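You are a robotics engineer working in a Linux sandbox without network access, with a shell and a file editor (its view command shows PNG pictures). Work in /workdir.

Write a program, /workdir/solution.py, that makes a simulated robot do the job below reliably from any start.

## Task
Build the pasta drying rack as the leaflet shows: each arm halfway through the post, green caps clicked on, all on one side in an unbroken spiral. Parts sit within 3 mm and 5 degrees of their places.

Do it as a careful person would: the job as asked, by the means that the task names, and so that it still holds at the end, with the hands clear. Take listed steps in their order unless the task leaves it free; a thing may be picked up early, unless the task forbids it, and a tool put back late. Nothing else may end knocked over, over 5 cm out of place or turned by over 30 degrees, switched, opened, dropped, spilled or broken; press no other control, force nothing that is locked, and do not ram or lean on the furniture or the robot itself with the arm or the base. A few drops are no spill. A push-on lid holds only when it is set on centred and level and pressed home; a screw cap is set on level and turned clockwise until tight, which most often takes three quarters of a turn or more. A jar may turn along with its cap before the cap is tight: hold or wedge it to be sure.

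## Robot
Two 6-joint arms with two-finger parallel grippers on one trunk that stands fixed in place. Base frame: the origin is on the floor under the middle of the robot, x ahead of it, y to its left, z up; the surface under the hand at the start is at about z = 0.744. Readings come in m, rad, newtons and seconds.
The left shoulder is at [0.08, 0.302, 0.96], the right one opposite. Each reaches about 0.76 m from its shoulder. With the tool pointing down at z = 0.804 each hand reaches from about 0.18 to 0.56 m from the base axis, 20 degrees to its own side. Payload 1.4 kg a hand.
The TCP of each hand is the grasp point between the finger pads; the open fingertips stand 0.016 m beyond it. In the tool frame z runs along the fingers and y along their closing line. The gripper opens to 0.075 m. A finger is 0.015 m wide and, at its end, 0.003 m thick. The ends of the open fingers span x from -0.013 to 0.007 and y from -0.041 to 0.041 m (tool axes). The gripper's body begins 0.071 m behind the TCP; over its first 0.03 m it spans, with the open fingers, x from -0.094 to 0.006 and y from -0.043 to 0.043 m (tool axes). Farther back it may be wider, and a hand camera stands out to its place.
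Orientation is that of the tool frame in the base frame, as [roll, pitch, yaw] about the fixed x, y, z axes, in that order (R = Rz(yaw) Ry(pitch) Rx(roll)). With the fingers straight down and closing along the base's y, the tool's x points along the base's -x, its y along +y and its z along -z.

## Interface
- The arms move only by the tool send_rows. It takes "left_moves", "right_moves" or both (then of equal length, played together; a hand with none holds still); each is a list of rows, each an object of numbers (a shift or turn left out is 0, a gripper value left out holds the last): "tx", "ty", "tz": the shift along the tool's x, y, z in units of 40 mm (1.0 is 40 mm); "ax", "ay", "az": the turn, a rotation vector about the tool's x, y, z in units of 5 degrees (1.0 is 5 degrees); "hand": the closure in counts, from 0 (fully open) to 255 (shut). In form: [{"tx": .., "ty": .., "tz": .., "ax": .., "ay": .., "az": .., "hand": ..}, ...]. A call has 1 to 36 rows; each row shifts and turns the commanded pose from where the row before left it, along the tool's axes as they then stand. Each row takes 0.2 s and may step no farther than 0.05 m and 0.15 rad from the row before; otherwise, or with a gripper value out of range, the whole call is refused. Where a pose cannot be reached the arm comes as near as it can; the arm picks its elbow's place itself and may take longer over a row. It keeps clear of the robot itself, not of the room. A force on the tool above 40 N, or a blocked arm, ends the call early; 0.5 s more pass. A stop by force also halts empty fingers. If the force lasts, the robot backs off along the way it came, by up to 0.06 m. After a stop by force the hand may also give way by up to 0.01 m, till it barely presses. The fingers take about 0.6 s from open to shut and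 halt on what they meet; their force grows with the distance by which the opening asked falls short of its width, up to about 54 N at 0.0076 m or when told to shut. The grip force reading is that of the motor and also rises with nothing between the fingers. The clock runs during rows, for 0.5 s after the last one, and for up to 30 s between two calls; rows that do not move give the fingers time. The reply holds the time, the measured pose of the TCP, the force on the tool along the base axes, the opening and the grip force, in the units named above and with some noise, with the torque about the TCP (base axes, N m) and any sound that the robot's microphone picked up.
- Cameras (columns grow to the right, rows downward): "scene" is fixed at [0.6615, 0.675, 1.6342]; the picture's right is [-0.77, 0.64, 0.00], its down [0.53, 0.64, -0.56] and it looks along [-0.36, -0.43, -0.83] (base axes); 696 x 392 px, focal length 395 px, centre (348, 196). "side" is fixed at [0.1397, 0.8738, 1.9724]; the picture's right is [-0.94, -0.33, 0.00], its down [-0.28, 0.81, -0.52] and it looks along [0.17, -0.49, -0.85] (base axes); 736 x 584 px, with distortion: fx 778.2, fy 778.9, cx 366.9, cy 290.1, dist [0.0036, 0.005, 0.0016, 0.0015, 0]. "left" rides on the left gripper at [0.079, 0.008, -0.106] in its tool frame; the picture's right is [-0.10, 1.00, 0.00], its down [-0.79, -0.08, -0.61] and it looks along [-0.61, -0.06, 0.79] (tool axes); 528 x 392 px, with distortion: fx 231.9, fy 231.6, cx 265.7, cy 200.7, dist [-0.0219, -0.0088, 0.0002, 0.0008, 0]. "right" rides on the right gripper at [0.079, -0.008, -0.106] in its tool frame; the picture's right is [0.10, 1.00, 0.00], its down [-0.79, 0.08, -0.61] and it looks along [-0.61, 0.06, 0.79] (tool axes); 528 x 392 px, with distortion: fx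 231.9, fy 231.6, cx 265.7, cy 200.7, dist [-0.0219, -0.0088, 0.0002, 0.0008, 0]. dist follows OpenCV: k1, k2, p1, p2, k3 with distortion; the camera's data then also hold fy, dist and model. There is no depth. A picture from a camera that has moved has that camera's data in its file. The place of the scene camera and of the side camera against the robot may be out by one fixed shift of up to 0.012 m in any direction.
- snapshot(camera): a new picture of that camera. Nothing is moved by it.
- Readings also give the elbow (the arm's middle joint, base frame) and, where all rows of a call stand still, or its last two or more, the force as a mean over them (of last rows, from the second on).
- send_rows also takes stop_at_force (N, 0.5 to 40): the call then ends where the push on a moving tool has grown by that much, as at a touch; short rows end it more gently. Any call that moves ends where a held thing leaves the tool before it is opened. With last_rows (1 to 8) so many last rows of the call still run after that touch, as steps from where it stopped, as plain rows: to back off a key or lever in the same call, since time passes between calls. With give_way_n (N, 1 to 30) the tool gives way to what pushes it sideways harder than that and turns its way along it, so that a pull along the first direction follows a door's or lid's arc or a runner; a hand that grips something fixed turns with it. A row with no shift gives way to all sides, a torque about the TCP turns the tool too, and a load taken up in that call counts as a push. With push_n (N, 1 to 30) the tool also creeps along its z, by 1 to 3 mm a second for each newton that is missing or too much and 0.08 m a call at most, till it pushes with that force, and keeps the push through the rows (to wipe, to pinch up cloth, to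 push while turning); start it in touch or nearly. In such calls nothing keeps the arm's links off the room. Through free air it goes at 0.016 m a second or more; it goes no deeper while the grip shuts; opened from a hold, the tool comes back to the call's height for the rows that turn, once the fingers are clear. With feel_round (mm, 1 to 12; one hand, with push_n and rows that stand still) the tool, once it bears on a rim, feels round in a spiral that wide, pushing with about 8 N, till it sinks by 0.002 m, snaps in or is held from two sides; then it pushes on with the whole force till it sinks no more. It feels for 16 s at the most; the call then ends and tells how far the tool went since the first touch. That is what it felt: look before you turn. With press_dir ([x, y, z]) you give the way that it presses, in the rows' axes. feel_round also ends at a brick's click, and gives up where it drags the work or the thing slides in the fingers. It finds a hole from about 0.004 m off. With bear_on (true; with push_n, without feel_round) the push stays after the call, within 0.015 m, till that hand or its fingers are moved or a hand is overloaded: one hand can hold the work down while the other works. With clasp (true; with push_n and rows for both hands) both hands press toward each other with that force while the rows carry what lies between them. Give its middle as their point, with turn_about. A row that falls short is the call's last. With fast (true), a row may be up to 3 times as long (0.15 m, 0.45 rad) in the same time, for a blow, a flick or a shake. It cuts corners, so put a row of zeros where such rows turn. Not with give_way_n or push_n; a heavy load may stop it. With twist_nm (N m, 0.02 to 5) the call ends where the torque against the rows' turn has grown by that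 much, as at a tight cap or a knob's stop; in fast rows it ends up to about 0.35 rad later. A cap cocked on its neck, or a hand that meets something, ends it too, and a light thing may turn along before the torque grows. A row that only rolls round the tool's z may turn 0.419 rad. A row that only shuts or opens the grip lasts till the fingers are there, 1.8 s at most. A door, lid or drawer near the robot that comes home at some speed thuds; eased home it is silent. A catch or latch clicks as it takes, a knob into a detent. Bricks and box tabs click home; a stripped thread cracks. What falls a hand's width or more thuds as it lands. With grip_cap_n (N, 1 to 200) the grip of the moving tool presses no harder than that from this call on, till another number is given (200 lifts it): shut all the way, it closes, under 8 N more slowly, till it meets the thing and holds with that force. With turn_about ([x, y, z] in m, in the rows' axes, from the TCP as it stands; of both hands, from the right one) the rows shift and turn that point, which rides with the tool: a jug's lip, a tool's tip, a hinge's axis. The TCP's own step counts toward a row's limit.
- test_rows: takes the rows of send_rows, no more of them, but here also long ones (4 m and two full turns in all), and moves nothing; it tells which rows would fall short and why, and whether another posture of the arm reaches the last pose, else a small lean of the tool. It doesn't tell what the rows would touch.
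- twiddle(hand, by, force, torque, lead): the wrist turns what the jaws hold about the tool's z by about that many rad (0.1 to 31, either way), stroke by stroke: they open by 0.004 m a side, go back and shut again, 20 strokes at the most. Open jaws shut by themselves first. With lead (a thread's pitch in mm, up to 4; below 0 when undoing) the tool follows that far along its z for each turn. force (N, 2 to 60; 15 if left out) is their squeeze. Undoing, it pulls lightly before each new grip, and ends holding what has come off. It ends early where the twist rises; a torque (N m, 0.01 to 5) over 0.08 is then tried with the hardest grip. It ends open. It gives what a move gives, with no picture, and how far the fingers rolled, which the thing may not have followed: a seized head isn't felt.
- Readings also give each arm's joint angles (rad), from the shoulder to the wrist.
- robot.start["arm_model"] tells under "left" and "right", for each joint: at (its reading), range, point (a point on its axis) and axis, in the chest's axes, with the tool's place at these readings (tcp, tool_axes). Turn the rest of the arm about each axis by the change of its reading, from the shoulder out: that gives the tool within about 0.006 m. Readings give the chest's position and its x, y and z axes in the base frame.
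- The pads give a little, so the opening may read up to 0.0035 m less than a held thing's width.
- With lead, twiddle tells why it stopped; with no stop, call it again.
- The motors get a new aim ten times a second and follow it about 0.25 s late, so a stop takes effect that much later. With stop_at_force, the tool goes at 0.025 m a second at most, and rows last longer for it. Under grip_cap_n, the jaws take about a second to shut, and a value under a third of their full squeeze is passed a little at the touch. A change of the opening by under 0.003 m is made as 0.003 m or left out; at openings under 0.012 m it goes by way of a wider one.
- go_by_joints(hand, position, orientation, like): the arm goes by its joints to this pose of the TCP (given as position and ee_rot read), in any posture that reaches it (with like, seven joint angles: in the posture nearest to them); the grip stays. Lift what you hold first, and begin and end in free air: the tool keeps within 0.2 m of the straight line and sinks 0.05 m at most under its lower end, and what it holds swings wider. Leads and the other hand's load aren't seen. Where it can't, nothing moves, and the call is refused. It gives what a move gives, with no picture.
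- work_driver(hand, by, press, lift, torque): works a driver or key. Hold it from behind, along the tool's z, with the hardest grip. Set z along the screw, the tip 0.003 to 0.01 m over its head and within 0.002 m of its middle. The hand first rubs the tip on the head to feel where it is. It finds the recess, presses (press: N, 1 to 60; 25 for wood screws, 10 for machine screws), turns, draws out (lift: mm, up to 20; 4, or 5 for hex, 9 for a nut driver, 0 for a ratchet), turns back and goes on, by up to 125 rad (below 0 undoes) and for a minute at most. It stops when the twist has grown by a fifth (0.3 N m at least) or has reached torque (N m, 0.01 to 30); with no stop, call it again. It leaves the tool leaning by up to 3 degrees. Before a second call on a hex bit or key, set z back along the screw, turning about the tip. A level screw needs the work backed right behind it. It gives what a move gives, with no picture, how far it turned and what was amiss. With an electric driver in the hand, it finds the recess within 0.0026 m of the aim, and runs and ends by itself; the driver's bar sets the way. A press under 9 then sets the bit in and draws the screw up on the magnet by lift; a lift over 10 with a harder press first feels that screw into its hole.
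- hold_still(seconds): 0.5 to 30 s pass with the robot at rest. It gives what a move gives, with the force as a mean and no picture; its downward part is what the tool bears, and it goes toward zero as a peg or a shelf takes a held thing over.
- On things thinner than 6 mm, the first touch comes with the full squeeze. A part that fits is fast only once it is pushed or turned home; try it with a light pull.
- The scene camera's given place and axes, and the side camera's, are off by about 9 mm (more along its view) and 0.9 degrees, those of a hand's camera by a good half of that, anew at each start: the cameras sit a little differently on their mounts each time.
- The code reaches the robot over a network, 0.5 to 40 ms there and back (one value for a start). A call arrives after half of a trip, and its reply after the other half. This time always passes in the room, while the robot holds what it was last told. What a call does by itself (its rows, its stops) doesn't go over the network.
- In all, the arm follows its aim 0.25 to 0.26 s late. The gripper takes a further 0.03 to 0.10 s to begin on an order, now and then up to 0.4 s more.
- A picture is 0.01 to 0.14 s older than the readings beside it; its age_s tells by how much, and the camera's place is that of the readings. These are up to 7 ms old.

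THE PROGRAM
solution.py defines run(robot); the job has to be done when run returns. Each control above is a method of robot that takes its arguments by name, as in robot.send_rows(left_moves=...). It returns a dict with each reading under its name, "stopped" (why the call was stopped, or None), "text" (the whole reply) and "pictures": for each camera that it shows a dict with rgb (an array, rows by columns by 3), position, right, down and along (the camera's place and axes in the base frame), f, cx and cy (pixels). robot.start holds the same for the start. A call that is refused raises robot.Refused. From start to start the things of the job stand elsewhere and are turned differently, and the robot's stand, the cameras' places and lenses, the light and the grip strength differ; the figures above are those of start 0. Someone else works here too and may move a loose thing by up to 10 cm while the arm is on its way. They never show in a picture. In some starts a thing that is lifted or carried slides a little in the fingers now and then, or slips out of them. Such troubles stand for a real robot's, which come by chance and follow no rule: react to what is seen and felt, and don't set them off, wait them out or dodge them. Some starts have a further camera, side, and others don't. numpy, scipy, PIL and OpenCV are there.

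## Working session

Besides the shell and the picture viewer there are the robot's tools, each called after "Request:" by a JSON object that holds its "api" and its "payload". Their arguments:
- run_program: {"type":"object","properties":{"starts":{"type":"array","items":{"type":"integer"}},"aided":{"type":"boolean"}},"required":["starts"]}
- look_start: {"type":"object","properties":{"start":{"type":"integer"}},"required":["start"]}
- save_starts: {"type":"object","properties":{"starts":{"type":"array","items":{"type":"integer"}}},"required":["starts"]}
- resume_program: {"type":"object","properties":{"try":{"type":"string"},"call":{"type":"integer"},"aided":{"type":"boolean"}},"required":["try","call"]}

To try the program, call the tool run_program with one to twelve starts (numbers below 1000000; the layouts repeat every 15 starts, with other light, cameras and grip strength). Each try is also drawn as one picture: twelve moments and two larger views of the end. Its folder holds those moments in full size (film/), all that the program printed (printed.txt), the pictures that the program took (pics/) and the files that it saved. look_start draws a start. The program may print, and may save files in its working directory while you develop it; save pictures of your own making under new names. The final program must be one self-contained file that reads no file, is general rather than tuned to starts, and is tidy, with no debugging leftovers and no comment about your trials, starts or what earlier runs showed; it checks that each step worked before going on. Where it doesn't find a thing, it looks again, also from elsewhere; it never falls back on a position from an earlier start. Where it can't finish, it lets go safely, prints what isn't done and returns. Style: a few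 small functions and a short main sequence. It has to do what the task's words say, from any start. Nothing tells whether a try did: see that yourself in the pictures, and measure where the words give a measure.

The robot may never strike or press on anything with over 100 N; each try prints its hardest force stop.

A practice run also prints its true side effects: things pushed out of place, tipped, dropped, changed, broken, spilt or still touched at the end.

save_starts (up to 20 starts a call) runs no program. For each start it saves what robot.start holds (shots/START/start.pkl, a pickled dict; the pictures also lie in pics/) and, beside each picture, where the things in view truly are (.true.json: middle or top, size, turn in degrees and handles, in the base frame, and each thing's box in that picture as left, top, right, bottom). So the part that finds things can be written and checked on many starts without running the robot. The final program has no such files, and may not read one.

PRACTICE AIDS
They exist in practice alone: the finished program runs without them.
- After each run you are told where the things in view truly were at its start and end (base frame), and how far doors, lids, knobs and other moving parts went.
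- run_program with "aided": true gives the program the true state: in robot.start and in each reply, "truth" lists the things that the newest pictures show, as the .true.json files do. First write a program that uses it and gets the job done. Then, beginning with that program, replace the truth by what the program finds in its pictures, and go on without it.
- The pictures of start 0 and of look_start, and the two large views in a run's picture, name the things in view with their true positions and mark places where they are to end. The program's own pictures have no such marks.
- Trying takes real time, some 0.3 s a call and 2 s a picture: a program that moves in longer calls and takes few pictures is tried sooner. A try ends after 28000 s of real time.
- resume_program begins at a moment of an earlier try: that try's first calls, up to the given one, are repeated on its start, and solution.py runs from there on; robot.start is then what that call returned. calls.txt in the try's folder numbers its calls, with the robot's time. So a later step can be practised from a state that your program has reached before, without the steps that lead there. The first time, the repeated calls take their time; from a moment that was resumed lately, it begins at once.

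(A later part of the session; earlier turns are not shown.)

```bash
cd /workdir; cat src/f_plan.py src/i_handling.py
```

```text
# ---------------------------------------------------------------- keeping clear

LEVERS = np.array([0.55, 0.55, 0.45, 0.3, 0.25, 0.2])
ROOMY = 0.04


def leeway(q):
    """The angle that the tightest joint has left; it counts for less where it hardly moves the tool."""
    left = np.minimum(q - JOINT_MIN, JOINT_MAX - q)
    left[2] *= min(1, 0.25 + 0.6 * abs(q[2] - JOINT_MIN[2]))
    left[[3, 5]] *= min(1, 2.5 * np.cos(q[4]) ** 2 + 0.3)
    return left.min()


def span(a, b):
    """Roughly how far hand and load travel between two sets of joint angles."""
    return norm((a - b) * LEVERS, axis=-1)


class Group:
    """Bodies that are tested for their distance from others together."""

    def __init__(self, bodies):
        self.bodies = [(shape, inv(T), apply(T, shape.centre)) for shape, T in bodies]
        self.points = [apply(T, shape.points) for shape, T in bodies]
        self.centres = np.array([centre for _, _, centre in self.bodies]).reshape(-1, 3)
        self.radii = np.array([shape.radius for shape, _ in bodies])

    def gap(self, other, limit):
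        near = norm(self.centres[:, None] - other.centres, axis=2) < self.radii[:, None] + other.radii + limit
        for first, second, pairs in ((self, other, near), (other, self, near.T)):
            for i in np.flatnonzero(pairs.any(1)):
                shape, to_body, _ = first.bodies[i]
                points = apply(to_body, np.vstack(list(itertools.compress(second.points, pairs[i]))))
                limit = min(solid.distance(points, limit) for solid in shape.solids)
        return limit


class Space:
    """The room that one arm has, with what it holds, among everything else."""

    def __init__(self, limb, terrain, width=None, without=(), world=None, reserved=()):
        world = (world or limb.world).copy()
        open_fingers(world, limb.hand, limb.width if width is None else width)
        bodies = {name: body for name, body in world.bodies().items() if name not in without}
        riders = [name for name in bodies if world.rides_on(name, limb.hand)]
        others = [name for name in bodies if not world.rides_on(name, limb.hand + " foot")]
        scene = list(world.bodies("table")) + world.parts()
        self.limb, self.ground = limb, terrain.height + world["table"][2, 3]
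        self.riders = [(bodies[name][0], inv(world[limb.hand]) @ bodies[name][1]) for name in riders]
        self.things = Group([bodies[name] for name in others if name in scene])
        self.robot = Group([bodies[name] for name in others if name not in scene] + list(reserved))

    def swept(self, *poses):
        """The bodies of hand and forearm at these tool poses."""
        chains = [self.limb.poses(self.limb.angles(T)) for T in poses]
        return [body for *links, tool in chains
                for body in [(shape, tool @ T) for shape, T in self.riders] + list(zip(LINKS, links))[2:4]]

    def above_ground(self, points):
        return (points[:, 2] - self.ground[cells(points)]).min(initial=ROOMY)

    def clearance(self, q):
        """The least distance between the arm at these joint angles and anything else."""
        if leeway(q) < 0:
            return leeway(q) - ROOMY
        *links, tool = self.limb.poses(q)
        hand, links = [(shape, tool @ T) for shape, T in self.riders], list(zip(LINKS, links))
        arm = Group(hand + links[2:4])
        gap = arm.gap(self.things, self.above_ground(np.vstack(arm.points)))
        gap = arm.gap(self.robot, gap + 0.015) - 0.015
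        return Group(hand).gap(Group(links[:2]), gap + 0.015) - 0.015

    def merit(self, *poses):
        """How well the arm can take these tool poses; above 0 if it can without touching anything."""
        angles = [self.limb.angles(T) for T in poses]
        slack = 0.15 * min(map(leeway, angles))
        return slack - ROOMY if slack < 0 else min(slack, *map(self.clearance, angles))

    def route(self, goal):
        """Joint angles to pass on a clear way to the goal, found by growing trees from both ends."""
        ends = np.array([self.limb.q, goal])
        least = np.array([self.clearance(q) for q in ends]) - 0.002
        if least[1] < -0.002:
            raise NoWay(f"the {self.limb.hand} arm has no room where it is to go")

        def reach(a, b):
            share, last = 0.0, a
            while True:
                q = a + (b - a) * share
                gap = self.clearance(q)
                if gap < min(0.02, *(least + 0.06 * span(q, ends))):
                    return last
                if share == 1:
                    return b
                share, last = min(1, share + max(0.8 * gap, 0.006) / max(span(a, b), 1e-6)), q

        trees, random = [[[ends[0]]], [[ends[1]]]], np.random.default_rng(0)
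        for tree, end in zip(trees, ends):
            T = self.limb.poses(end)[-1]
            tree += [[end, reach(end, self.limb.angles(out))] for out in (backed(T), raised(T), raised(backed(T)))]
        for turn in range(600):
            target = ends[1] if turn == 0 else np.clip(random.normal(ends[turn % 2], 0.5), JOINT_MIN, JOINT_MAX)
            for tree in trees[::-1 if turn % 2 else 1]:
                branch = min(tree, key=lambda path: span(path[-1], target))
                target = reach(branch[-1], target)
                tree.append(branch + [target])
            if trees[0][-1][-1] is trees[1][-1][-1]:
                return shortened(trees[0][-1] + trees[1][-1][::-1], reach)
        raise Setback(f"the {self.limb.hand} arm finds no clear way")


def shortened(path, reach):
    """Cuts the corners of a path wherever the way is clear."""
    for _ in range(2):
        rest = [a + (b - a) * share for a, b in zip(path, path[1:]) for share in (0.33, 0.67, 1) if span(a, b) > 0]
        path = path[:1]
        while rest:
            far = next(i for i in reversed(range(len(rest))) if i == 0 or reach(path[-1], rest[i]) is rest[i])
            path, rest = path + [rest[far]], rest[far + 1:]
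        path.reverse()
    return path
# ---------------------------------------------------------------- taking and letting go

OPENING, POST_OPENING = 0.044, 0.068
OTHER = {LEFT: RIGHT, RIGHT: LEFT}


def opening(name):
    return POST_OPENING if name == "post" else OPENING


def best_of(options, merit, what, enough=0.02):
    """The option with the most merit beyond its cost; options come as (cost, option)."""
    best, best_value = None, -np.inf
    for cost, option in sorted(options, key=lambda pair: pair[0]):
        if enough - cost <= best_value:
            break
        value = min(merit(option), enough)
        if value > 0.003 and value - cost > best_value:
            best, best_value = option, value - cost
            note = round(value / MM), round(cost / MM)  # DEV
    if best is None:
        raise NoWay("no way to " + what)
    LOG('  best', what, note)  # DEV
    return best


def best_roll(space, poses, what, wished=lambda roll: ROOMY):
    """The roll of a round thing, in degrees, that makes the tool poses which depend on it easiest."""
    def merit(roll):
        now = space.merit(*poses(roll))
        return now > 0 and min(now, max(wished(roll), 0.006))

    rolls = [(-0.004 * leeway(space.limb.angles(poses(roll)[0])), roll) for roll in range(0, 360, 10)]
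    return best_of(rolls, merit, what)


def rod_grasp(along, pitch, roll, pinch=PINCH / 2):
    """A tool pose, in a rod's frame, that pinches it so far along it, leaning toward its far end."""
    return pose(along * MM * Z, roll * DEG * Z) @ pose(turn=pitch * DEG * Y) @ pose(-pinch)


def from_the_top(T):
    """The roll, in degrees, with which a grasp comes down on a rod that has this pose."""
    return heading(-T[2, :2]) / DEG


def holding(world, hand, name, grasp):
    """The world as it would be with this thing in the hand."""
    world = world.copy()
    world.put(name, hand, inv(grasp))
    return world


def tool_for(world, hand, name, wanted):
    """The tool pose that gives the thing in the hand the wanted pose."""
    return wanted @ inv(world[name]) @ world[hand]


def later_space(rig, hand, world, width=OPENING):
    """The room for the open hand, leaving aside its load and the other arm, which will make way."""
    return rig.space(hand, world=world, width=width, without=[*world.parts(hand), *world.bodies(OTHER[hand] + " foot")])


def picking_merit(space, T):
    return space.merit(raised(T, 0.008), backed(T), raised(T))


def take_hold(rig, hand, name, grasp):
    """Shuts the fingers on a thing, looking on the way whether it is still in its place."""
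    world, planned = rig.world, rig.world[name] @ grasp
    rig.grip(hand, opening(name))
    for moved in (2, 1):
        rig.travel(hand, backed(world[name] @ grasp))
        rig.check(hand, [name], moved, if_in_view=True)
        if norm(offset(planned, world[name] @ grasp)[:3]) > 0.02:
            rig.doubtful.add(name)
            raise Setback(name + " has moved")
        if norm(offset(world[hand], backed(world[name] @ grasp))[:3]) < 0.012:
            break
    rig.glide(hand, backed(world[name] @ grasp, 0.025), speed=0.05)
    rig.check(hand, [name], 0.5, if_in_view=True)
    rig.glide(hand, world[name] @ grasp, speed=0.05)
    rig.settle(hand, world[name] @ grasp, world[name] @ grasp, (2, 1, 1.5))
    if not EMPTY < rig.grip(hand, 0) < (2 * (POST_RADIUS if name == "post" else CAP_RADIUS) + 2) * MM:
        raise Setback(f"the {hand} fingers did not get hold of {name}")


def centre_in_fingers(world, hand, name):
    """Takes in that the pads hold a round thing squarely and midway between them."""
    world.attach(name, hand)
    world.loosen(name, spread((0.7, 2, 0.7), (2, 1, 2)), about=world[hand] @ pose(PINCH))
    held = inv(world[hand]) @ world[name]
    axis = held[:3, 2]
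    pinched = held[:3, 3] + axis * ((PINCH - held[:3, 3]) @ axis)
    squared = pose(pinched * [1, 0, 1], np.cross(axis, unit(axis * [1, 0, 1]))) @ pose(-pinched)
    world.constrain(name, hand, world[hand] @ squared @ held, spread((99, 0.3, 99), (0.3, 99, 99)),
                    world[hand] @ pose(pinched, np.arctan2(axis[0], axis[2]) * Y))


def pick(rig, hand, name, grasp):
    """Takes a thing off the table or its rest."""
    park(rig, OTHER[hand])
    take_hold(rig, hand, name, grasp)
    rig.world.frames[name].seat, rig.taken_from[name] = None, rig.world[name]
    centre_in_fingers(rig.world, hand, name)
    withdraw(rig, hand, raised(rig.world[hand]))


def bring(rig, hand, wanted):
    """Carries the held thing to a pose, and makes up for any slip in the fingers that shows there."""
    world, name = rig.world, rig.held(hand)
    for _ in range(2):
        rig.travel(hand, tool_for(world, hand, name, wanted))
        rig.check(hand, [name], 3.5)
        if norm(offset(world[hand], tool_for(world, hand, name, wanted)) / spread(15, 7)) < 1:
            return


def withdraw(rig, hand, T):
    rig.limbs[hand].refuge = T
    rig.glide(hand, T)


def let_go(rig, hand):
    """Eases any push, opens the fingers and draws them back."""
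    world, limb, name = rig.world, rig.limbs[hand], rig.held(hand)
    if limb.push[1].any() or not limb.aim_known:
        rig.glide(hand, world[hand], push=TOUCHING)
    if name:
        rig.release(name)
    rig.grip(hand, POST_OPENING if limb.width > 0.03 else OPENING)
    withdraw(rig, hand, backed(world[hand]))


def feel_in(rig, hand, target, entry, tip, depth, force, views=()):
    """Dabs the held thing at an opening until it goes in; there its frame tip meets the target's frame entry.

    Given cross views, the other hand watches; as a miss rocks the target, it takes both anew after every second."""
    world, name, camera = rig.world, rig.held(hand), OTHER[hand] if views else hand
    for attempt in range(12):
        aside = 0.7 * np.sqrt(max(attempt - 2, 0)) * np.array([np.cos(2.4 * attempt), np.sin(2.4 * attempt), 0])

        def tool(deep, twist=0):
            place = pose((aside + deep * Z) * MM, twist * DEG * Z)
            return tool_for(world, hand, name, world[target] @ entry @ place @ inv(tip))

        rig.limbs[hand].refuge, fresh_views = tool(-25), () if attempt % 2 else views
        for view, moved, gap in zip(fresh_views, (1.5, 0.2), (12, 8)):
            rig.travel(camera, view)
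            rig.check(camera, [name, target], moved)
            rig.glide(hand, tool(-gap))
        rig.glide(hand, tool(-5))
        rig.check(camera, [name, target], 1.5 if attempt and not fresh_views else 0.5)
        if rig.settle(hand, tool(-3), world[target] @ entry, (0.8, 0.8, 2)) > 6:
            break
        before = offset(world[target] @ entry, world[name] @ tip)  # DEV
        rig.glide(hand, tool(3), push=TOUCHING)
        touch = offset(world[target] @ entry, world[name] @ tip)  # DEV
        push = (world[name] @ tip)[:3, 3], force * (world[target] @ entry)[:3, 2]
        rig.glide(hand, tool(3, 3), tool((3 + depth) / 2, -3), tool(depth), push=push)
        blind = offset(world[target] @ entry, world[name] @ tip)  # DEV
        rig.check(camera, [name, target], 3)
        reached = offset(world[target] @ entry, world[name] @ tip)
        LOG('   dab', before[:3] / MM, touch[:3] / MM, blind[:3] / MM, reached / spread(1, 1))  # DEV
        if reached[2] > 3.5 * MM and norm(reached[:2]) < 6 * MM:
            return
        rig.glide(hand, tool(-25 if views and attempt % 2 else -5))
    raise Setback(f"{name} and {target} did not go together")


def meetings(rig, grasps):
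    """Tool poses for both hands, with their costs, in which they have these grasps of one rod in front of the chest."""
    def tools(hand, place):
        poses = [place @ pose(turn=roll * DEG * Z) @ grasps[hand] for roll in range(0, 360, 15)]
        return [(-0.006 * slack, T) for T in poses if (slack := leeway(rig.limbs[hand].angles(T))) > 0.1]

    middle = pose(-(grasps[LEFT][2, 3] + grasps[RIGHT][2, 3]) / 2 * Z)
    for x, z, slope in itertools.product((0.38, 0.33), (0.97, 1.05, 1.13), (0, -35, 35, -70, 70)):
        place = pose([x, 0, z], (slope + 90 * np.sign(grasps[RIGHT][2, 3] - grasps[LEFT][2, 3])) * DEG * X) @ middle
        for (left_cost, left), (right_cost, right) in itertools.product(tools(LEFT, place), tools(RIGHT, place)):
            yield 0.01 * (z - x) + 5e-5 * abs(slope) + left_cost + right_cost, {LEFT: left, RIGHT: right}


def hand_over(rig, giver, *grasps, later_merit=lambda grasp: ROOMY):
    """Passes a rod from one hand to the other, which takes it with one of these grasps, from whichever side suits."""
    world, name, taker = rig.world, rig.held(giver), OTHER[giver]
    held = inv(world[name]) @ world[giver]
    spaces = {hand: later_space(rig, hand, world, opening(name)) for hand in HANDS}

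    def merit(option):
        poses = {hand: (T, backed(T)) for hand, T in option[1].items()}
        left, right = (Group(spaces[hand].swept(*poses[hand])) for hand in HANDS)
        apart = left.gap(right, ROOMY) - 0.015
        each = (spaces[hand].merit(*poses[hand]) for hand in HANDS)
        return apart > 0 and min(apart, loaded.merit(poses[giver][0]) / 2, *each)

    def taking_grasp():
        def rolled(roll):
            return pose(turn=roll * DEG * Z) @ grasp

        return rolled(best_roll(rig.space(taker, width=opening(name)),
                                lambda roll: (world[name] @ rolled(roll), backed(world[name] @ rolled(roll))),
                                "take over " + name, wished=lambda roll: later_merit(rolled(roll))))

    park(rig, taker)
    loaded = rig.space(giver)
    options = [(cost, (grasp, tools)) for grasp in grasps for cost, tools in meetings(rig, {giver: held, taker: grasp})]
    grasp, tools = best_of(options, merit, "hand over " + name, 0.018)
    rig.travel(giver, tools[giver])
    rig.check(giver, [name], 3)
    rig.grip(taker, opening(name))
    rig.travel(taker, backed(world[name] @ taking_grasp()))
    rig.check(taker, [name], 2, if_in_view=True)
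    take_hold(rig, taker, name, taking_grasp())
    centre_in_fingers(world, taker, name)
    let_go(rig, giver)
    park(rig, giver)


def resting(world, hand, tilt):
    """A stance on the table for the held thing, tilted by so many degrees, in which the fingers close level."""
    name = world.on(hand)[0]
    stance = pose(turn=tilt * DEG * Y) @ pose(turn=(np.pi / 2 - heading((inv(world[name]) @ world[hand])[:3, 1])) * Z)
    return raised(stance, -apply(stance, world.frames[name].shape.points)[:, 2].min())


def bare_places(rig, name, stance, near, barred=False):
    """Poses, with their costs, in which a thing can rest on a bare part of the table near a point."""
    world = rig.world
    busy = grown(footprint(world.bodies("table").values()) | ~rig.terrain.bare, 0.025) | barred
    spots = GRID[::4, ::4][~busy[::4, ::4]]
    places = [(0.03 * norm(spot - near), world["table"] @ pose([*spot, 0], turn * DEG * Z) @ stance)
              for spot in spots[np.argsort(norm(spots - near, axis=1))[:300]] for turn in range(0, 360, 15)]
    return [(cost, T) for cost, T in places if not busy[cells(apply(T, world.frames[name].shape.points))].any()]


def put_down(rig, hand, places):
    """Sets the held thing down in the best of these places."""
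    world, limb, name = rig.world, rig.limbs[hand], rig.held(hand)
    space, grasp = rig.space(hand, width=opening(name), without=[name]), inv(world[name]) @ world[hand]
    places = [(cost + 0.002 * np.abs(limb.angles(place @ grasp)[4:]).sum(), place) for cost, place in places]
    place = best_of(places, lambda place: picking_merit(space, place @ grasp), "put down " + name, 0.007)
    bring(rig, hand, raised(place))
    rig.glide(hand, tool_for(world, hand, name, raised(place, 0.008)))
    rig.glide(hand, tool_for(world, hand, name, raised(place, -0.003)), speed=0.02, push=TOUCHING)
    rests = inv(world["table"]) @ place
    rests[:2, 3] = world[name][:2, 3]
    world.put(name, "table", rests)
    let_go(rig, hand)
    rig.check(hand, [name], 4)


def put_back(rig, hand):
    """Returns the held thing to where it was taken from, or else lays it near there."""
    name = rig.held(hand)
    place = rig.taken_from[name]
    park(rig, OTHER[hand])
    rig.doubtful.add(name)
    try:
        put_down(rig, hand, [(0, place @ pose(turn=roll * DEG * Z)) for roll in range(0, 360, 15)])
    except NoWay:
        rig.fallen.add(name)
        put_down(rig, hand, [option for tilt in (90, -90) for option in
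                             bare_places(rig, name, resting(rig.world, hand, tilt), place[:2, 3], racks_ground(rig))])
```

```bash
cd /workdir; cat src/h_survey.py src/j_post.py; sed -n 213,237p runs/038_start908/out.txt | cut -c1-200
```

```text
# ---------------------------------------------------------------- the survey

AS_LAID_OUT = {"arm rest": functools.partial(level_guesses, all_round(pose(), 2)),
               "base": functools.partial(level_guesses, all_round(pose(BASE_THICK * MM * Z), 4)),
               "post": functools.partial(level_guesses, lying(POST, 33, 90)),
               **dict.fromkeys(CAPS, functools.partial(cap_guesses, [STANDING]))}
CAP_STANCES = [STANDING, STANDING @ pose(turn=np.pi * X), *all_round(ON_ITS_SIDE, 18)]
SIDE = {LEFT: 1, RIGHT: -1}
PARKING = [(20, 0.23, 1.06, 76), (25, 0.33, 1.1, 50), (25, 0.37, 1.1, 60)]
LOOKOUTS = [(0, 0.27, 1.08, 72), (-25, 0.4, 1.1, 60), (10, 0.42, 1.08, 62), (-40, 0.3, 1.04, 80),
            (30, 0.28, 1.04, 80), (-10, 0.48, 1.02, 66)]


def lookout(hand, outward, reach, height, pitch):
    """A tool pose high over the table, turned outward from straight ahead."""
    yaw = SIDE[hand] * outward * DEG
    at = FOOT[hand][:3, 3] * (X + Y) + [reach * np.cos(yaw), reach * np.sin(yaw), height]
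    return tool_pose(at, yaw, pitch * DEG)


def park(rig, *hands):
    """Takes hands out of the way, to the first place that has room for them and what they hold."""
    for hand in hands:
        space, places = rig.space(hand), [lookout(hand, *place) for place in PARKING + LOOKOUTS]
        rig.travel(hand, next((T for T in places if space.merit(T) > 0.003), places[0]))


def missing(world, names):
    return [name for name in names if world[name][0, 3] < -1]


def need(world, names):
    if missing(world, names):
        raise Setback("not found: " + ", ".join(missing(world, names)))


def at_hand(world, names):
    """Those of some like parts whose places are known; there has to be one."""
    known = [name for name in names if not missing(world, [name])]
    need(world, known or names)
    return known


def loose_things(rig):
    """The things that are neither held nor built in, each with a function that guesses where it may have got to."""
    anyhow = {**AS_LAID_OUT,
              **dict.fromkeys(["post", *ARMS], functools.partial(rod_guesses, rig.terrain, rig.taken_from)),
              **dict.fromkeys(CAPS, functools.partial(cap_guesses, [STANDING, *all_round(ON_ITS_SIDE, 5)]))}
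    return {name: guesses for name, guesses in anyhow.items()
            if rig.world.frames[name].parent in ("table", "arm rest") and rig.world.parts(name)}


def review(rig, picture, shares, name, guesses):
    """Forgets a thing that is plainly not where it was, and seeks a better place for one that shows only poorly."""
    world, parts = rig.world, rig.world.parts(name)
    share = np.median([shares.get(part, 1) + 0.1 * marks_shown(world, picture, part) for part in parts])
    steep = unit(world[picture.camera][:3, 3] - world[name][:3, 3])[2] > 0.6
    if share < 0.4 and steep and in_view(world, picture, parts[0]) > 0.7:
        LOG('   forget', name)  # DEV
        world.put(name, "table", NOWHERE)
    elif share < 0.92 and name in rig.doubtful.difference(CAPS, missing(world, [name])):
        second = world.copy()
        found = find(second, picture, name, guesses, max(share + 0.05, 0.78), rig.taken_from.get(name))
        if found and not agree(world[parts[-1]], second[parts[-1]], 0.1):
            LOG('   flip', name, share, 1)  # DEV
            world.become(second)


def review_slide(world, picture, shares, arm):
    """Takes in that a threaded arm has slid along its hole, if it shows better and no less of it shows that way."""
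    before = min(shares.get(part, 1) for part in world.parts(arm))
    share, slid = slid_to_fit(world, picture, arm, 40)
    as_much = share * in_view(slid, picture, arm) > 0.9 * before * in_view(world, picture, arm)
    if as_much and share > max(before + 0.1, 0.7):
        LOG('   slid', arm, share, offset(world[arm], slid[arm])[2] / MM)  # DEV
        world.become(slid)


def agree(A, B, length):
    """Whether two poses have the same z axis, so far to either side."""
    return all(norm(apply(A - B, end * length * Z)) < 0.015 for end in (-1, 1))


def study(rig, picture, wanted):
    """Sets a picture's camera by the things already known, then looks in it for the missing ones."""
    world = rig.world
    shares = fit(world, picture, world.parts())
    camera_set = max(shares.values(), default=0) >= 0.5
    for name in filter(world.parts, wanted if camera_set else ()):
        review(rig, picture, shares, name, wanted[name])
    for cap, double in itertools.combinations(CAPS, 2):
        if double in wanted and agree(world[cap], world[double], 0):
            world.put(double, "table", NOWHERE)
    for name in missing(world, wanted):
        if name not in world.on("arm rest") + missing(world, CAPS)[1:]:
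            rig.doubtful.add(name)
            needed = 0.75 if name in ARMS else 0.7
            camera_set |= find(world, picture, name, wanted[name], needed, rig.taken_from.get(name))
    if "post" in rig.taken_from and missing(world, ["post"]):
        find_post_in_socket(world, picture)
    if shares.get("post", 0) >= 0.5 and not rig.threaded and world.frames["post"].parent not in HANDS:
        roll_post_to_its_holes(world, picture)
    if camera_set:
        for arm in rig.threaded.values():
            if rig.doubtful.intersection(world.parts(arm)):
                review_slide(world, picture, shares, arm)
        rig.terrain.add(world, picture)


def survey(rig, wanted, least_views=0):
    """Looks from more and more places until the wanted things are found."""
    park(rig, *HANDS)
    for camera in sorted(rig.casts, key=lambda camera: (camera in HANDS, camera)):
        study(rig, rig.picture(camera), wanted)
    for count, (place, hand) in enumerate(itertools.product(LOOKOUTS, HANDS)):
        if count >= least_views and not missing(rig.world, wanted):
            return
        if rig.space(hand).merit(lookout(hand, *place)) > 0.01:
            rig.travel(hand, lookout(hand, *place))
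            study(rig, rig.picture(hand), wanted)


def close_views(rig, name, points, distances):
    """Pictures of a thing from two sides and from above, taken by the nearer hand as far as it can."""
    views = []
    for hand in sorted(HANDS, key=lambda hand: norm(rig.world[name][:3, 3] - FOOT[hand][:3, 3])):
        with contextlib.suppress(NoWay):
            for pitches in [(40, 55), (40, 55), (70, 85)][len(views):]:
                views.append(rig.look_from(hand, name, points, distances, pitches, views))
                yield rig.picture(hand)
        park(rig, hand)


def examine_cap(rig, cap):
    """Finds out whether a cap stands, as is likely unless it has fallen, or is upside down or lies, and which way."""
    world, doubt, scores = rig.world, spread((6, 6, 1.5), 7 * Z), np.zeros(len(CAP_STANCES))
    spot = pose(world.frames[cap].local[:3, 3] - CAP_HALF * MM * Z)
    for picture in close_views(rig, cap, [0 * Z], (0.16, 0.19, 0.24, 0.3)):
        fit(world, picture, [name for name in world.parts() if name not in rig.doubtful])
        scores += [try_guess(world.copy(), picture, cap, spot, stance, doubt) - 0.4 for stance in CAP_STANCES]
        scores[0] += 0.03 if cap in rig.fallen else 0.13
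        LOG('   stance', cap, scores.argmax(), np.int32(scores * 100))  # DEV
    world.put(cap, "table", spot @ CAP_STANCES[scores.argmax()] if scores.max() >= 0 else NOWHERE)
    world.loosen(cap, doubt / 2, about=pose(world[cap][:3, 3]))


def examine_rod(rig, name):
    """Finds out just how a rod lies, and forgets it if it does not show from close by."""
    world, middle, score = rig.world, rig.world.frames[name].shape.centre, 0
    for picture in close_views(rig, name, [middle - 0.12 * Z, middle + 0.12 * Z], (0.24, 0.3)):
        world.loosen(name, spread(3, 1))
        study(rig, picture, {name: loose_things(rig)[name]})
        score += fit(world.copy(), picture, [name]).get(name, 0) - 0.65
        LOG('   rod', name, round(score, 2))  # DEV
    if score < 0:
        rig.lose(name)


def still_threaded(rig, arm):
    """Whether the pictures that show the post also show an arm in it; while that is in doubt, closer ones are taken."""
    world, score, closer = rig.world, 0, close_views(rig, arm, [-0.12 * Z, 0.12 * Z], (0.24, 0.3))
    for picture in itertools.chain(map(rig.picture, rig.casts), closer):
        if fit(world, picture, world.parts()).get("post", 0) >= 0.5 and in_view(world, picture, arm) > 0.5:
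            score += slid_to_fit(world, picture, arm, 40)[0] - 0.5
            LOG('   threaded', arm, round(score, 2))  # DEV
        if score > 0.55:
            break
    return score >= 0


def look_again(rig, least_views=0):
    """Finds whatever has fallen or been moved, and looks closely at how it lies."""
    world = rig.world
    world.unsettle(set(world.parts("table")) - set(missing(world, world.parts())), 2)
    rig.doubtful.add("base")
    survey(rig, loose_things(rig), least_views)
    for k, arm in list(rig.threaded.items()):
        if arm in rig.doubtful and not world.on(arm) and not still_threaded(rig, arm):
            world.frames[rig.threaded.pop(k)].seat = None
            rig.lose(arm)
            survey(rig, loose_things(rig))
    for name in sorted(rig.doubtful):
        if name != "base" and name in world.on("table") and not missing(world, [name]):
            park(rig, *HANDS)
            (examine_cap if name in CAPS else examine_rod)(rig, name)
        rig.doubtful.remove(name)
    need(world, ["base", "post"])
# ---------------------------------------------------------------- the post

POST_PINCH = np.array([-0.004, 0, -0.001])
TENON_TIP = pose(-TENON_LENGTH * MM * Z, np.pi * X)
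PLAY_IN_SOCKET = spread((0.4, 0.4, 0.5), (0.8, 0.8, 2))
RACK_RADIUS = np.sqrt(2) * BASE_HALF * MM
HANDY_SPOT, HANDY_HEADING = np.array([0.48, 0.01]), 78 * DEG


def hole(k):
    """The pose that arm k is to have in the post's frame."""
    return pose(HOLE_HEIGHTS[k] * MM * Z, HOLE_TURNS[k] * Z) @ LYING


def hole_heading(post, k):
    return heading((post @ hole(k))[:3, 2])


def over_socket(quarter, gap=-TENON_LENGTH):
    return pose((TENON_LENGTH + gap) * MM * Z, quarter * np.pi / 2 * Z)


def stand_post(world, quarter):
    """Takes in that the post stands in the base; of its two like sides, the one to the left is to have the caps."""
    quarter += 2 * (not -35 * DEG < hole_heading(world["base"] @ over_socket(quarter), 0) < 145 * DEG)
    world.put("post", "base", over_socket(quarter), PLAY_IN_SOCKET)
    world.seat("post", "base", over_socket(quarter), PLAY_IN_SOCKET)


def find_post_in_socket(world, picture):
    """A post that left the hand may have dropped into its socket."""
    trial = world.copy()
    stand_post(trial, 0)
    if shown(trial, picture, ["post"], fit(trial, picture, ["base", "post"])) > 0.8:
        world.become(trial)


def holes_shown(world, picture, roll):
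    """How clearly the post's holes show where it would have them if it were rolled by so many degrees."""
    post, camera = world["post"] @ pose(turn=roll * DEG * Z), world[picture.camera]
    mouths = np.array([post @ hole(k) @ pose(turn=end * X) @ pose((POST_RADIUS + 0.5) * MM * Z)
                       for k in range(6) for end in (0, np.pi)])
    points, eye = mouths[:, :3, 3], camera[:3, 3]
    pixels = np.array([picture.project(apply(inv(camera), points + step * post[:3, 2])) for step in (0, -0.012, 0.012)])
    facing = np.sum(unit(eye - points) * mouths[:, :3, 2], axis=1) > 0.5
    seen = facing & picture.holds(pixels[0]) & ~world.hidden(eye, points)
    middle, *beside = sample(picture.light, pixels)
    contrast = (norm(beside - middle, axis=2) / norm(beside, axis=2)).min(0)
    return np.sum(np.minimum(contrast, 0.5)[seen] - 0.2)


def roll_post_to_its_holes(world, picture):
    """The outline hardly tells how the post is rolled; the dark mouths of its holes do."""
    seated = "post" in world.on("base")
    scores = {roll: holes_shown(world, picture, roll) - 0.15 * (roll % 90 > 0)
              for roll in range(0, 180, 90 if seated else 5)}
    roll = max(scores, key=scores.get)
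    LOG('   holes', roll, round(scores[roll], 2), round(scores[0], 2), round(scores[90], 2))  # DEV
    if scores[roll] > max(scores[0], 0) + 0.3:
        if seated:
            stand_post(world, round(heading(world.frames["post"].local[:3, 0]) / (np.pi / 2)) + 1)
        else:
            world.relabel("post", pose(turn=roll * DEG * Z))
            world.loosen("post", spread(0, 5 * Z))


def seating_poses(world, grasp, quarter):
    over, home = (world["base"] @ over_socket(quarter, gap) @ grasp for gap in (25, -TENON_LENGTH))
    return over, home, backed(home)


def handy_quarters(rig):
    """The ways round in which the post can stand in its socket and leave room for threading the first arm."""
    merits = [np.clip(first_arm_merit(rig, quarter), 0, 0.02) for quarter in (0, 1)]
    LOG('  quarters', np.array(merits) / MM)  # DEV
    return [quarter for quarter in range(4) if merits[quarter % 2] == max(merits)]


def seating_merit(rig, quarters, hand, grasp):
    room = later_space(rig, hand, holding(rig.world, hand, "post", grasp), POST_OPENING)
    return max(room.merit(*seating_poses(rig.world, grasp, quarter)) for quarter in quarters)


def take_post(rig, quarters):
    """Takes the post, if it can be done with a grasp that can also seat it."""
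    world, spaces = rig.world, {hand: rig.space(hand, width=POST_OPENING) for hand in HANDS}

    def merit_now(option):
        return picking_merit(spaces[option[0]], world["post"] @ option[1])

    def merit(option):
        return merit_now(option) > 0 and min(merit_now(option), seating_merit(rig, quarters, *option) - 0.004)

    options = [((abs(along - 140) + abs(pitch - 95) + 50 * (hand == RIGHT)) * 1e-4,
                (hand, rod_grasp(along, pitch, from_the_top(world["post"]), POST_PINCH)))
               for hand in HANDS for along in (100, 115, 130, 145, 160) for pitch in range(45, 121, 5)]
    world.loosen("post", spread(0, 3 * Z))
    try:
        hand, grasp = best_of(options, merit, "take the post", 0.012)
    except NoWay:
        hand, grasp = best_of(options, merit_now, "take the post", 0.012)
    pick(rig, hand, "post", grasp)


def seat_post(rig, hand, quarters):
    world, room, watcher = rig.world, later_space(rig, hand, rig.world, POST_OPENING), OTHER[hand]
    grasp = inv(world["post"]) @ world[hand]
    headings = {quarter: hole_heading(world["base"] @ over_socket(quarter), 0) for quarter in quarters}
    options = [(0.005 * abs(wrap(headings[quarter] - HANDY_HEADING, np.pi)), quarter) for quarter in quarters]
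    quarter = best_of(options, lambda option: room.merit(*seating_poses(world, grasp, option)), "seat the post", 0.025)
    bring(rig, hand, raised(world["base"] @ over_socket(quarter, 0), 0.025))
    way = rig.space(hand).swept(*seating_poses(world, inv(world["post"]) @ world[hand], quarter))
    views = rig.cross_views(watcher, "post", [apply(TENON_TIP, 0.015 * Z)], pitches=(22, 35, 50), reserved=way)
    feel_in(rig, hand, "base", over_socket(quarter, 0) @ TENON_TIP, TENON_TIP, depth=3, force=2.5, views=views)
    for force in (10, 18, 25):
        for share in (0, 1, 0):
            home = tool_for(world, hand, "post", world["base"] @ over_socket(quarter))
            rig.glide(hand, home, speed=0.04, push=(apply(world[hand], POST_PINCH), -share * force * Z))
        rig.check(watcher, ["base", "post"])
        LOG('post miss', offset(world["base"] @ over_socket(quarter), world["post"]) / spread(1, 1))  # DEV
        if offset(world["base"], world["post"])[2] < 0.0035:
            stand_post(world, quarter)
            return let_go(rig, hand)
    raise Setback("the post did not go home")


def mount_post(rig):
    """Seats the post; a hand that cannot do so with the grasp that it has passes it to the other."""
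    world, quarters = rig.world, handy_quarters(rig)
    if "post" in world.on("table"):
        take_post(rig, quarters)
    for _ in range(3):
        hand = world.frames["post"].parent
        if hand in HANDS:
            grasp = inv(world["post"]) @ world[hand]
            if seating_merit(rig, quarters, hand, grasp) > 0.004:
                seat_post(rig, hand, quarters)
            else:
                hand_over(rig, hand, rod_grasp(*((125, 92) if grasp[2, 3] > 0.18 else (240, 115)), 0, POST_PINCH),
                          later_merit=functools.partial(seating_merit, rig, quarters, OTHER[hand]))
    if "post" not in world.on("base"):
        raise Setback("the post is not in the base")
    for hand in HANDS:
        rig.check(hand, ["base", "post"], if_in_view=True)
    park(rig, RIGHT)


def work_spot(rig):
    """The nearest place between the arms where the rack has room to turn."""
    world = rig.world
    others = [body for name, body in world.bodies("table").items() if name not in CAPS + ["post"] + world.parts("base")]
    room = distance_to(footprint(others) | (rig.terrain.height > 0.025)) - RACK_RADIUS
    cost = np.maximum(norm(GRID - HANDY_SPOT, axis=2), 0.04) + 0.3 * norm(GRID - world["base"][:2, 3], axis=2)
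    cost += 8 * np.maximum(0.012 - room, 0) + 8 * np.maximum(0.115 - rig.terrain.inland, 0)
    LOG('spot', GRID.reshape(-1, 2)[cost.argmin()] / MM, round(room.flat[cost.argmin()] / MM), round(rig.terrain.inland.flat[cost.argmin()] / MM))  # DEV
    return GRID.reshape(-1, 2)[cost.argmin()]


def racks_ground(rig):
    """The cells that the base slides over, and those that the finished rack screens from the left arm."""
    way = hull(footprint([(BASE, pose([*share * (rig.spot - rig.world["base"][:2, 3]), 0]) @ rig.world["base"])
                          for share in (0, 1)]))
    rays, rack = GRID - FOOT[LEFT][:2, 3], rig.spot - FOOT[LEFT][:2, 3]
    nearest = unit(rays) * np.clip(unit(rays) @ rack, 0, norm(rays, axis=2))[..., None]
    return grown(way, 0.025) | (norm(nearest - rack, axis=2) < 0.19)


def hold_post(rig, *shifts):
    """Grips the standing post low down, in a way that allows for these shifts."""
    world, space = rig.world, rig.space(LEFT, width=POST_OPENING)
    free = rig.space(LEFT, width=POST_OPENING, without=world.parts("base"))

    def merit(grasp):
        T = world["post"] @ grasp
        later = [free.merit(pose(shift) @ T, pose(shift) @ backed(T)) for shift in shifts]
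        return min([space.merit(T, backed(T, 0.025), backed(T)), *later])

    facing = heading(apply(inv(world["post"]), FOOT[LEFT][:3, 3])) / DEG + 180
    grasps = [(along * 1e-4 + abs(aside) * 4e-5, rod_grasp(along, 90 + pitch, facing + aside, POST_PINCH))
              for along, pitch in ((45, 35), (60, 28), (80, 20), (100, 12)) for aside in range(-60, 61, 15)]
    take_hold(rig, LEFT, "post", best_of(grasps, merit, "hold the post", 0.014))


def slide_rack(rig):
    """Slides the rack by its post to where both hands can work on it."""
    world = rig.world
    if norm(rig.spot - world["base"][:2, 3]) < 0.012:
        return
    hold_post(rig, np.r_[rig.spot - world["base"][:2, 3], 0])
    for _ in range(4):
        way, pinch = np.r_[rig.spot - world["base"][:2, 3], 0], apply(world[LEFT], POST_PINCH)
        LOG('slide', way / MM)  # DEV
        if norm(way) < 0.008:
            break
        try:
            rig.glide(LEFT, pose(way) @ world[LEFT], speed=0.06, push=(pinch, 8 * unit(way)))
            rig.glide(LEFT, world[LEFT], push=TOUCHING)
        finally:
            move_rack(world, apply(world[LEFT], POST_PINCH) - pinch, 0)
        rig.check(LEFT, ["post", "base"], 5)
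    let_go(rig, LEFT)
    rig.check(LEFT, ["post", "base"], 2)


def move_rack(world, shift, turn):
    """Takes in that the rack has slid and turned on the table."""
    frame = world.frames["base"]
    frame.local, world.known = pose(shift * (X + Y)) @ frame.local @ pose(turn=turn * Z), {}
    return world
SETBACK Setback('arm 0 did not go into its hole') ['mount_first_arm', 'mount_arm', 'thread_arm']
Setback at mount first arm: arm 0 did not go into its hole.
    #177 t241 send l n1 [446.6  36.3 988.2] F [0.6, 0.5, 0.1] w 0.0678
    #178 t243 send r n6 [ 610.3 -258.9  909.1] F [-2.6, 0.8, 0.1] w 0.0185
    #179 t247 send l n17 [ 280.8  383.2 1059.4] F [0.7, -1.8, 0.0] w 0.0678
    #180 t252 send r n22 [ 281.9 -376.2 1062.6] F [2.0, 1.0, 1.6] w 0.0185
   see#182 scene b:67 p:41 a0:95 | b[-16,-4,0]y97t0 p[-18,-6,0]y-83t1 a0[-2,-6,0]
   find base [0.5 0. ] 1.03
   find base [0.5 0. ] 1.01
   find base [0.5 0. ] 1.04
   find base [0.5 0. ] 1.01
   find base [0.5 0.1] 1.03
   find base [0.5 0.1] 1.0
   find base [0.5 0.1] 1.04
   find base [0.5 0.1] 1.01
   flip base 0.5629326006632881 1
   see#183 side  b:99 p:94 a0:100 | b[-2,-2,0]y97t0 p[-2,-3,0]y-83t1 a0[-2,-6,0]
   holes 0 0.9 0.9 -0.57
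   see#184 left  b:100 p:100 | b[-2,-1,0]y97t0 p[-2,-3,0]y-83t1
   holes 0 0.3 0.3 0.0
   see#185 right b:100 p:100 a0:100 | b[-2,-2,0]y97t0 p[-2,-3,0]y-83t1 a0[-3,-6,0]
   holes 0 0.0 0.0 0.0
    #186 t257 send l n1 [ 280.5  382.7 1060.4] F [-3.4, -2.6, -4.4] w 0.0678
ARM 2 -9
  best thread arm 0 (29, 1)
```

```bash
cd /workdir; cat dev/t37.py | head -40; ls runs/038_start1217; sed -n 290,345p runs/038_start1217/out.txt | cut -c1-180 | grep -v "send\|find base"
```

```text
from t27 import *
import glob
def load(run,tag):
    ck=pickle.load(open(sorted(glob.glob(f'../runs/{run}/ck_*{tag}.pkl'))[0],'rb')); st=pickle.load(open(f'../runs/{run}/start.pkl','rb'))
    rig=Rig(Fake(st)); harness.wload(rig.world,ck['world']); rig.__dict__.update(ck['rig']); rig.terrain.__dict__.update(ck['terrain'])
    rig.robot=Fake(dict(st,**{k:v for k,v in rig.reply.items() if k!='pictures'}))
    for h in HANDS: rig.limbs[h].__dict__.update(ck[h]); rig.limbs[h].aim_known=False; rig.limbs[h].trim*=0; rig.robot.w[h]=rig.limbs[h].width
    return rig,st
if __name__=='__main__':
    ims=[]; seen=set()
    for d in sorted(glob.glob('../runs/'+sys.argv[1]))[::-1]:
        run=d.split('/')[-1]; s=int(run.split('start')[1])
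        if s in seen or not glob.glob(d+'/ck_*step1.pkl'): continue
        seen.add(s); rig,st=load(run,'step1'); rig.terrain.add(rig.world,Picture('scene',st['pictures']['scene'],rig.casts['scene'])); rig.spot=None
        im=plan_view(rig)[::3,::3].copy(); im[...,2]=np.maximum(np.clip(rig.terrain.height*940,0,255)[::-1,::-1],(im[...,1]>200)*255); cv2.putText(im,str(s),(5,190),0,.6,(0,255,255)); ims.append(im)
    while len(ims)%4: ims.append(ims[0]*0)
    cv2.imwrite('../tmp/a.png',np.vstack([np.hstack(ims[i:i+4]) for i in range(0,len(ims),4)]))
calls.pkl
calls.txt
ck_0_step0.pkl
ck_157_step3.pkl
ck_178_step4.pkl
ck_28_step1.pkl
ck_290_step5.pkl
ck_292_step6.pkl
ck_403_step7.pkl
ck_453_end.pkl
ck_87_step2.pkl
film
film.png
out.txt
pics
printed.txt
shots.pkl
solution.py
start.pkl
SETBACK Setback('injected drop') ['mount_first_arm', 'mount_arm', 'thread_arm', 'feel']
Setback at mount first arm: injected drop.
   see#233 scene b:96 p:99 | b[2,-2,0]y4t0 p[2,0,1]y-86t0
   find arm 0 [ 0.6 -0.1] 0.69
   find arm 0 [0.5 0.1] 0.52
   find arm 0 [0.5 0.1] 0.36
   find arm 0 [0.5 0.1] 0.52
   find arm 0 [0.5 0.1] 0.49
   find arm 0 [0.5 0.1] 0.68
   find arm 0 [0.5 0.1] 0.71
   find arm 0 [0.5 0.1] 0.7
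   find arm 0 [0.5 0.1] 0.55
   find arm 0 [0.6 0.1] 0.87
   find arm 0 [0.6 0.1] 0.8
   find arm 0 [0.5 0.1] 0.86
   find arm 0 [0.5 0.1] 0.84
   holes 0 0.9 0.9 -0.54
   see#234 side  b:100 p:96 | b[2,-2,0]y4t0 p[2,-1,1]y-86t0
   holes 0 0.9 0.9 -0.56
   see#235 left  b:100 p:96 | b[2,-1,0]y4t0 p[2,-1,1]y-86t0
   find arm 0 [ 0.6 -0.1] 0.04
   find arm 0 [0.5 0.1] 0.38
   find arm 0 [0.5 0.1] 0.58
   find arm 0 [0.5 0.1] 0.35
   find arm 0 [0.5 0.1] 0.57
   find arm 0 [0.5 0.1] 0.34
   find arm 0 [0.5 0.1] 0.49
   find arm 0 [0.5 0.1] 0.45
   find arm 0 [0.5 0.1] 0.56
   find arm 0 [0.5 0.1] 0.54
   find arm 0 [0.5 0.1] 0.67
   find arm 0 [0.5 0.1] 0.55
   find arm 0 [0.5 0.1] 0.66
   holes 0 0.6 0.6 0.0
   see#236 right b:100 | b[2,-1,0]y4t0
   find arm 0 [ 0.6 -0.1] 0.75
   find arm 0 [ 0.5 -0.2] 0.33
   find arm 0 [ 0.5 -0.2] 0.33
   find arm 0 [ 0.5 -0.2] 0.3
   find arm 0 [ 0.5 -0.2] 0.36
   find arm 0 [ 0.5 -0.1] 0.38
   find arm 0 [ 0.5 -0.1] 0.64
   find arm 0 [ 0.6 -0.1] 0.61
   find arm 0 [ 0.6 -0.1] 0.71
   find arm 0 [ 0.5 -0.2] 0.72
   find arm 0 [ 0.5 -0.2] 0.67
   find arm 0 [ 0.6 -0.3] 0.33
   find arm 0 [ 0.6 -0.3] 0.42
ARM 0 109
  best thread arm 0 (20, 0)
  best take an arm (16, 1)
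```

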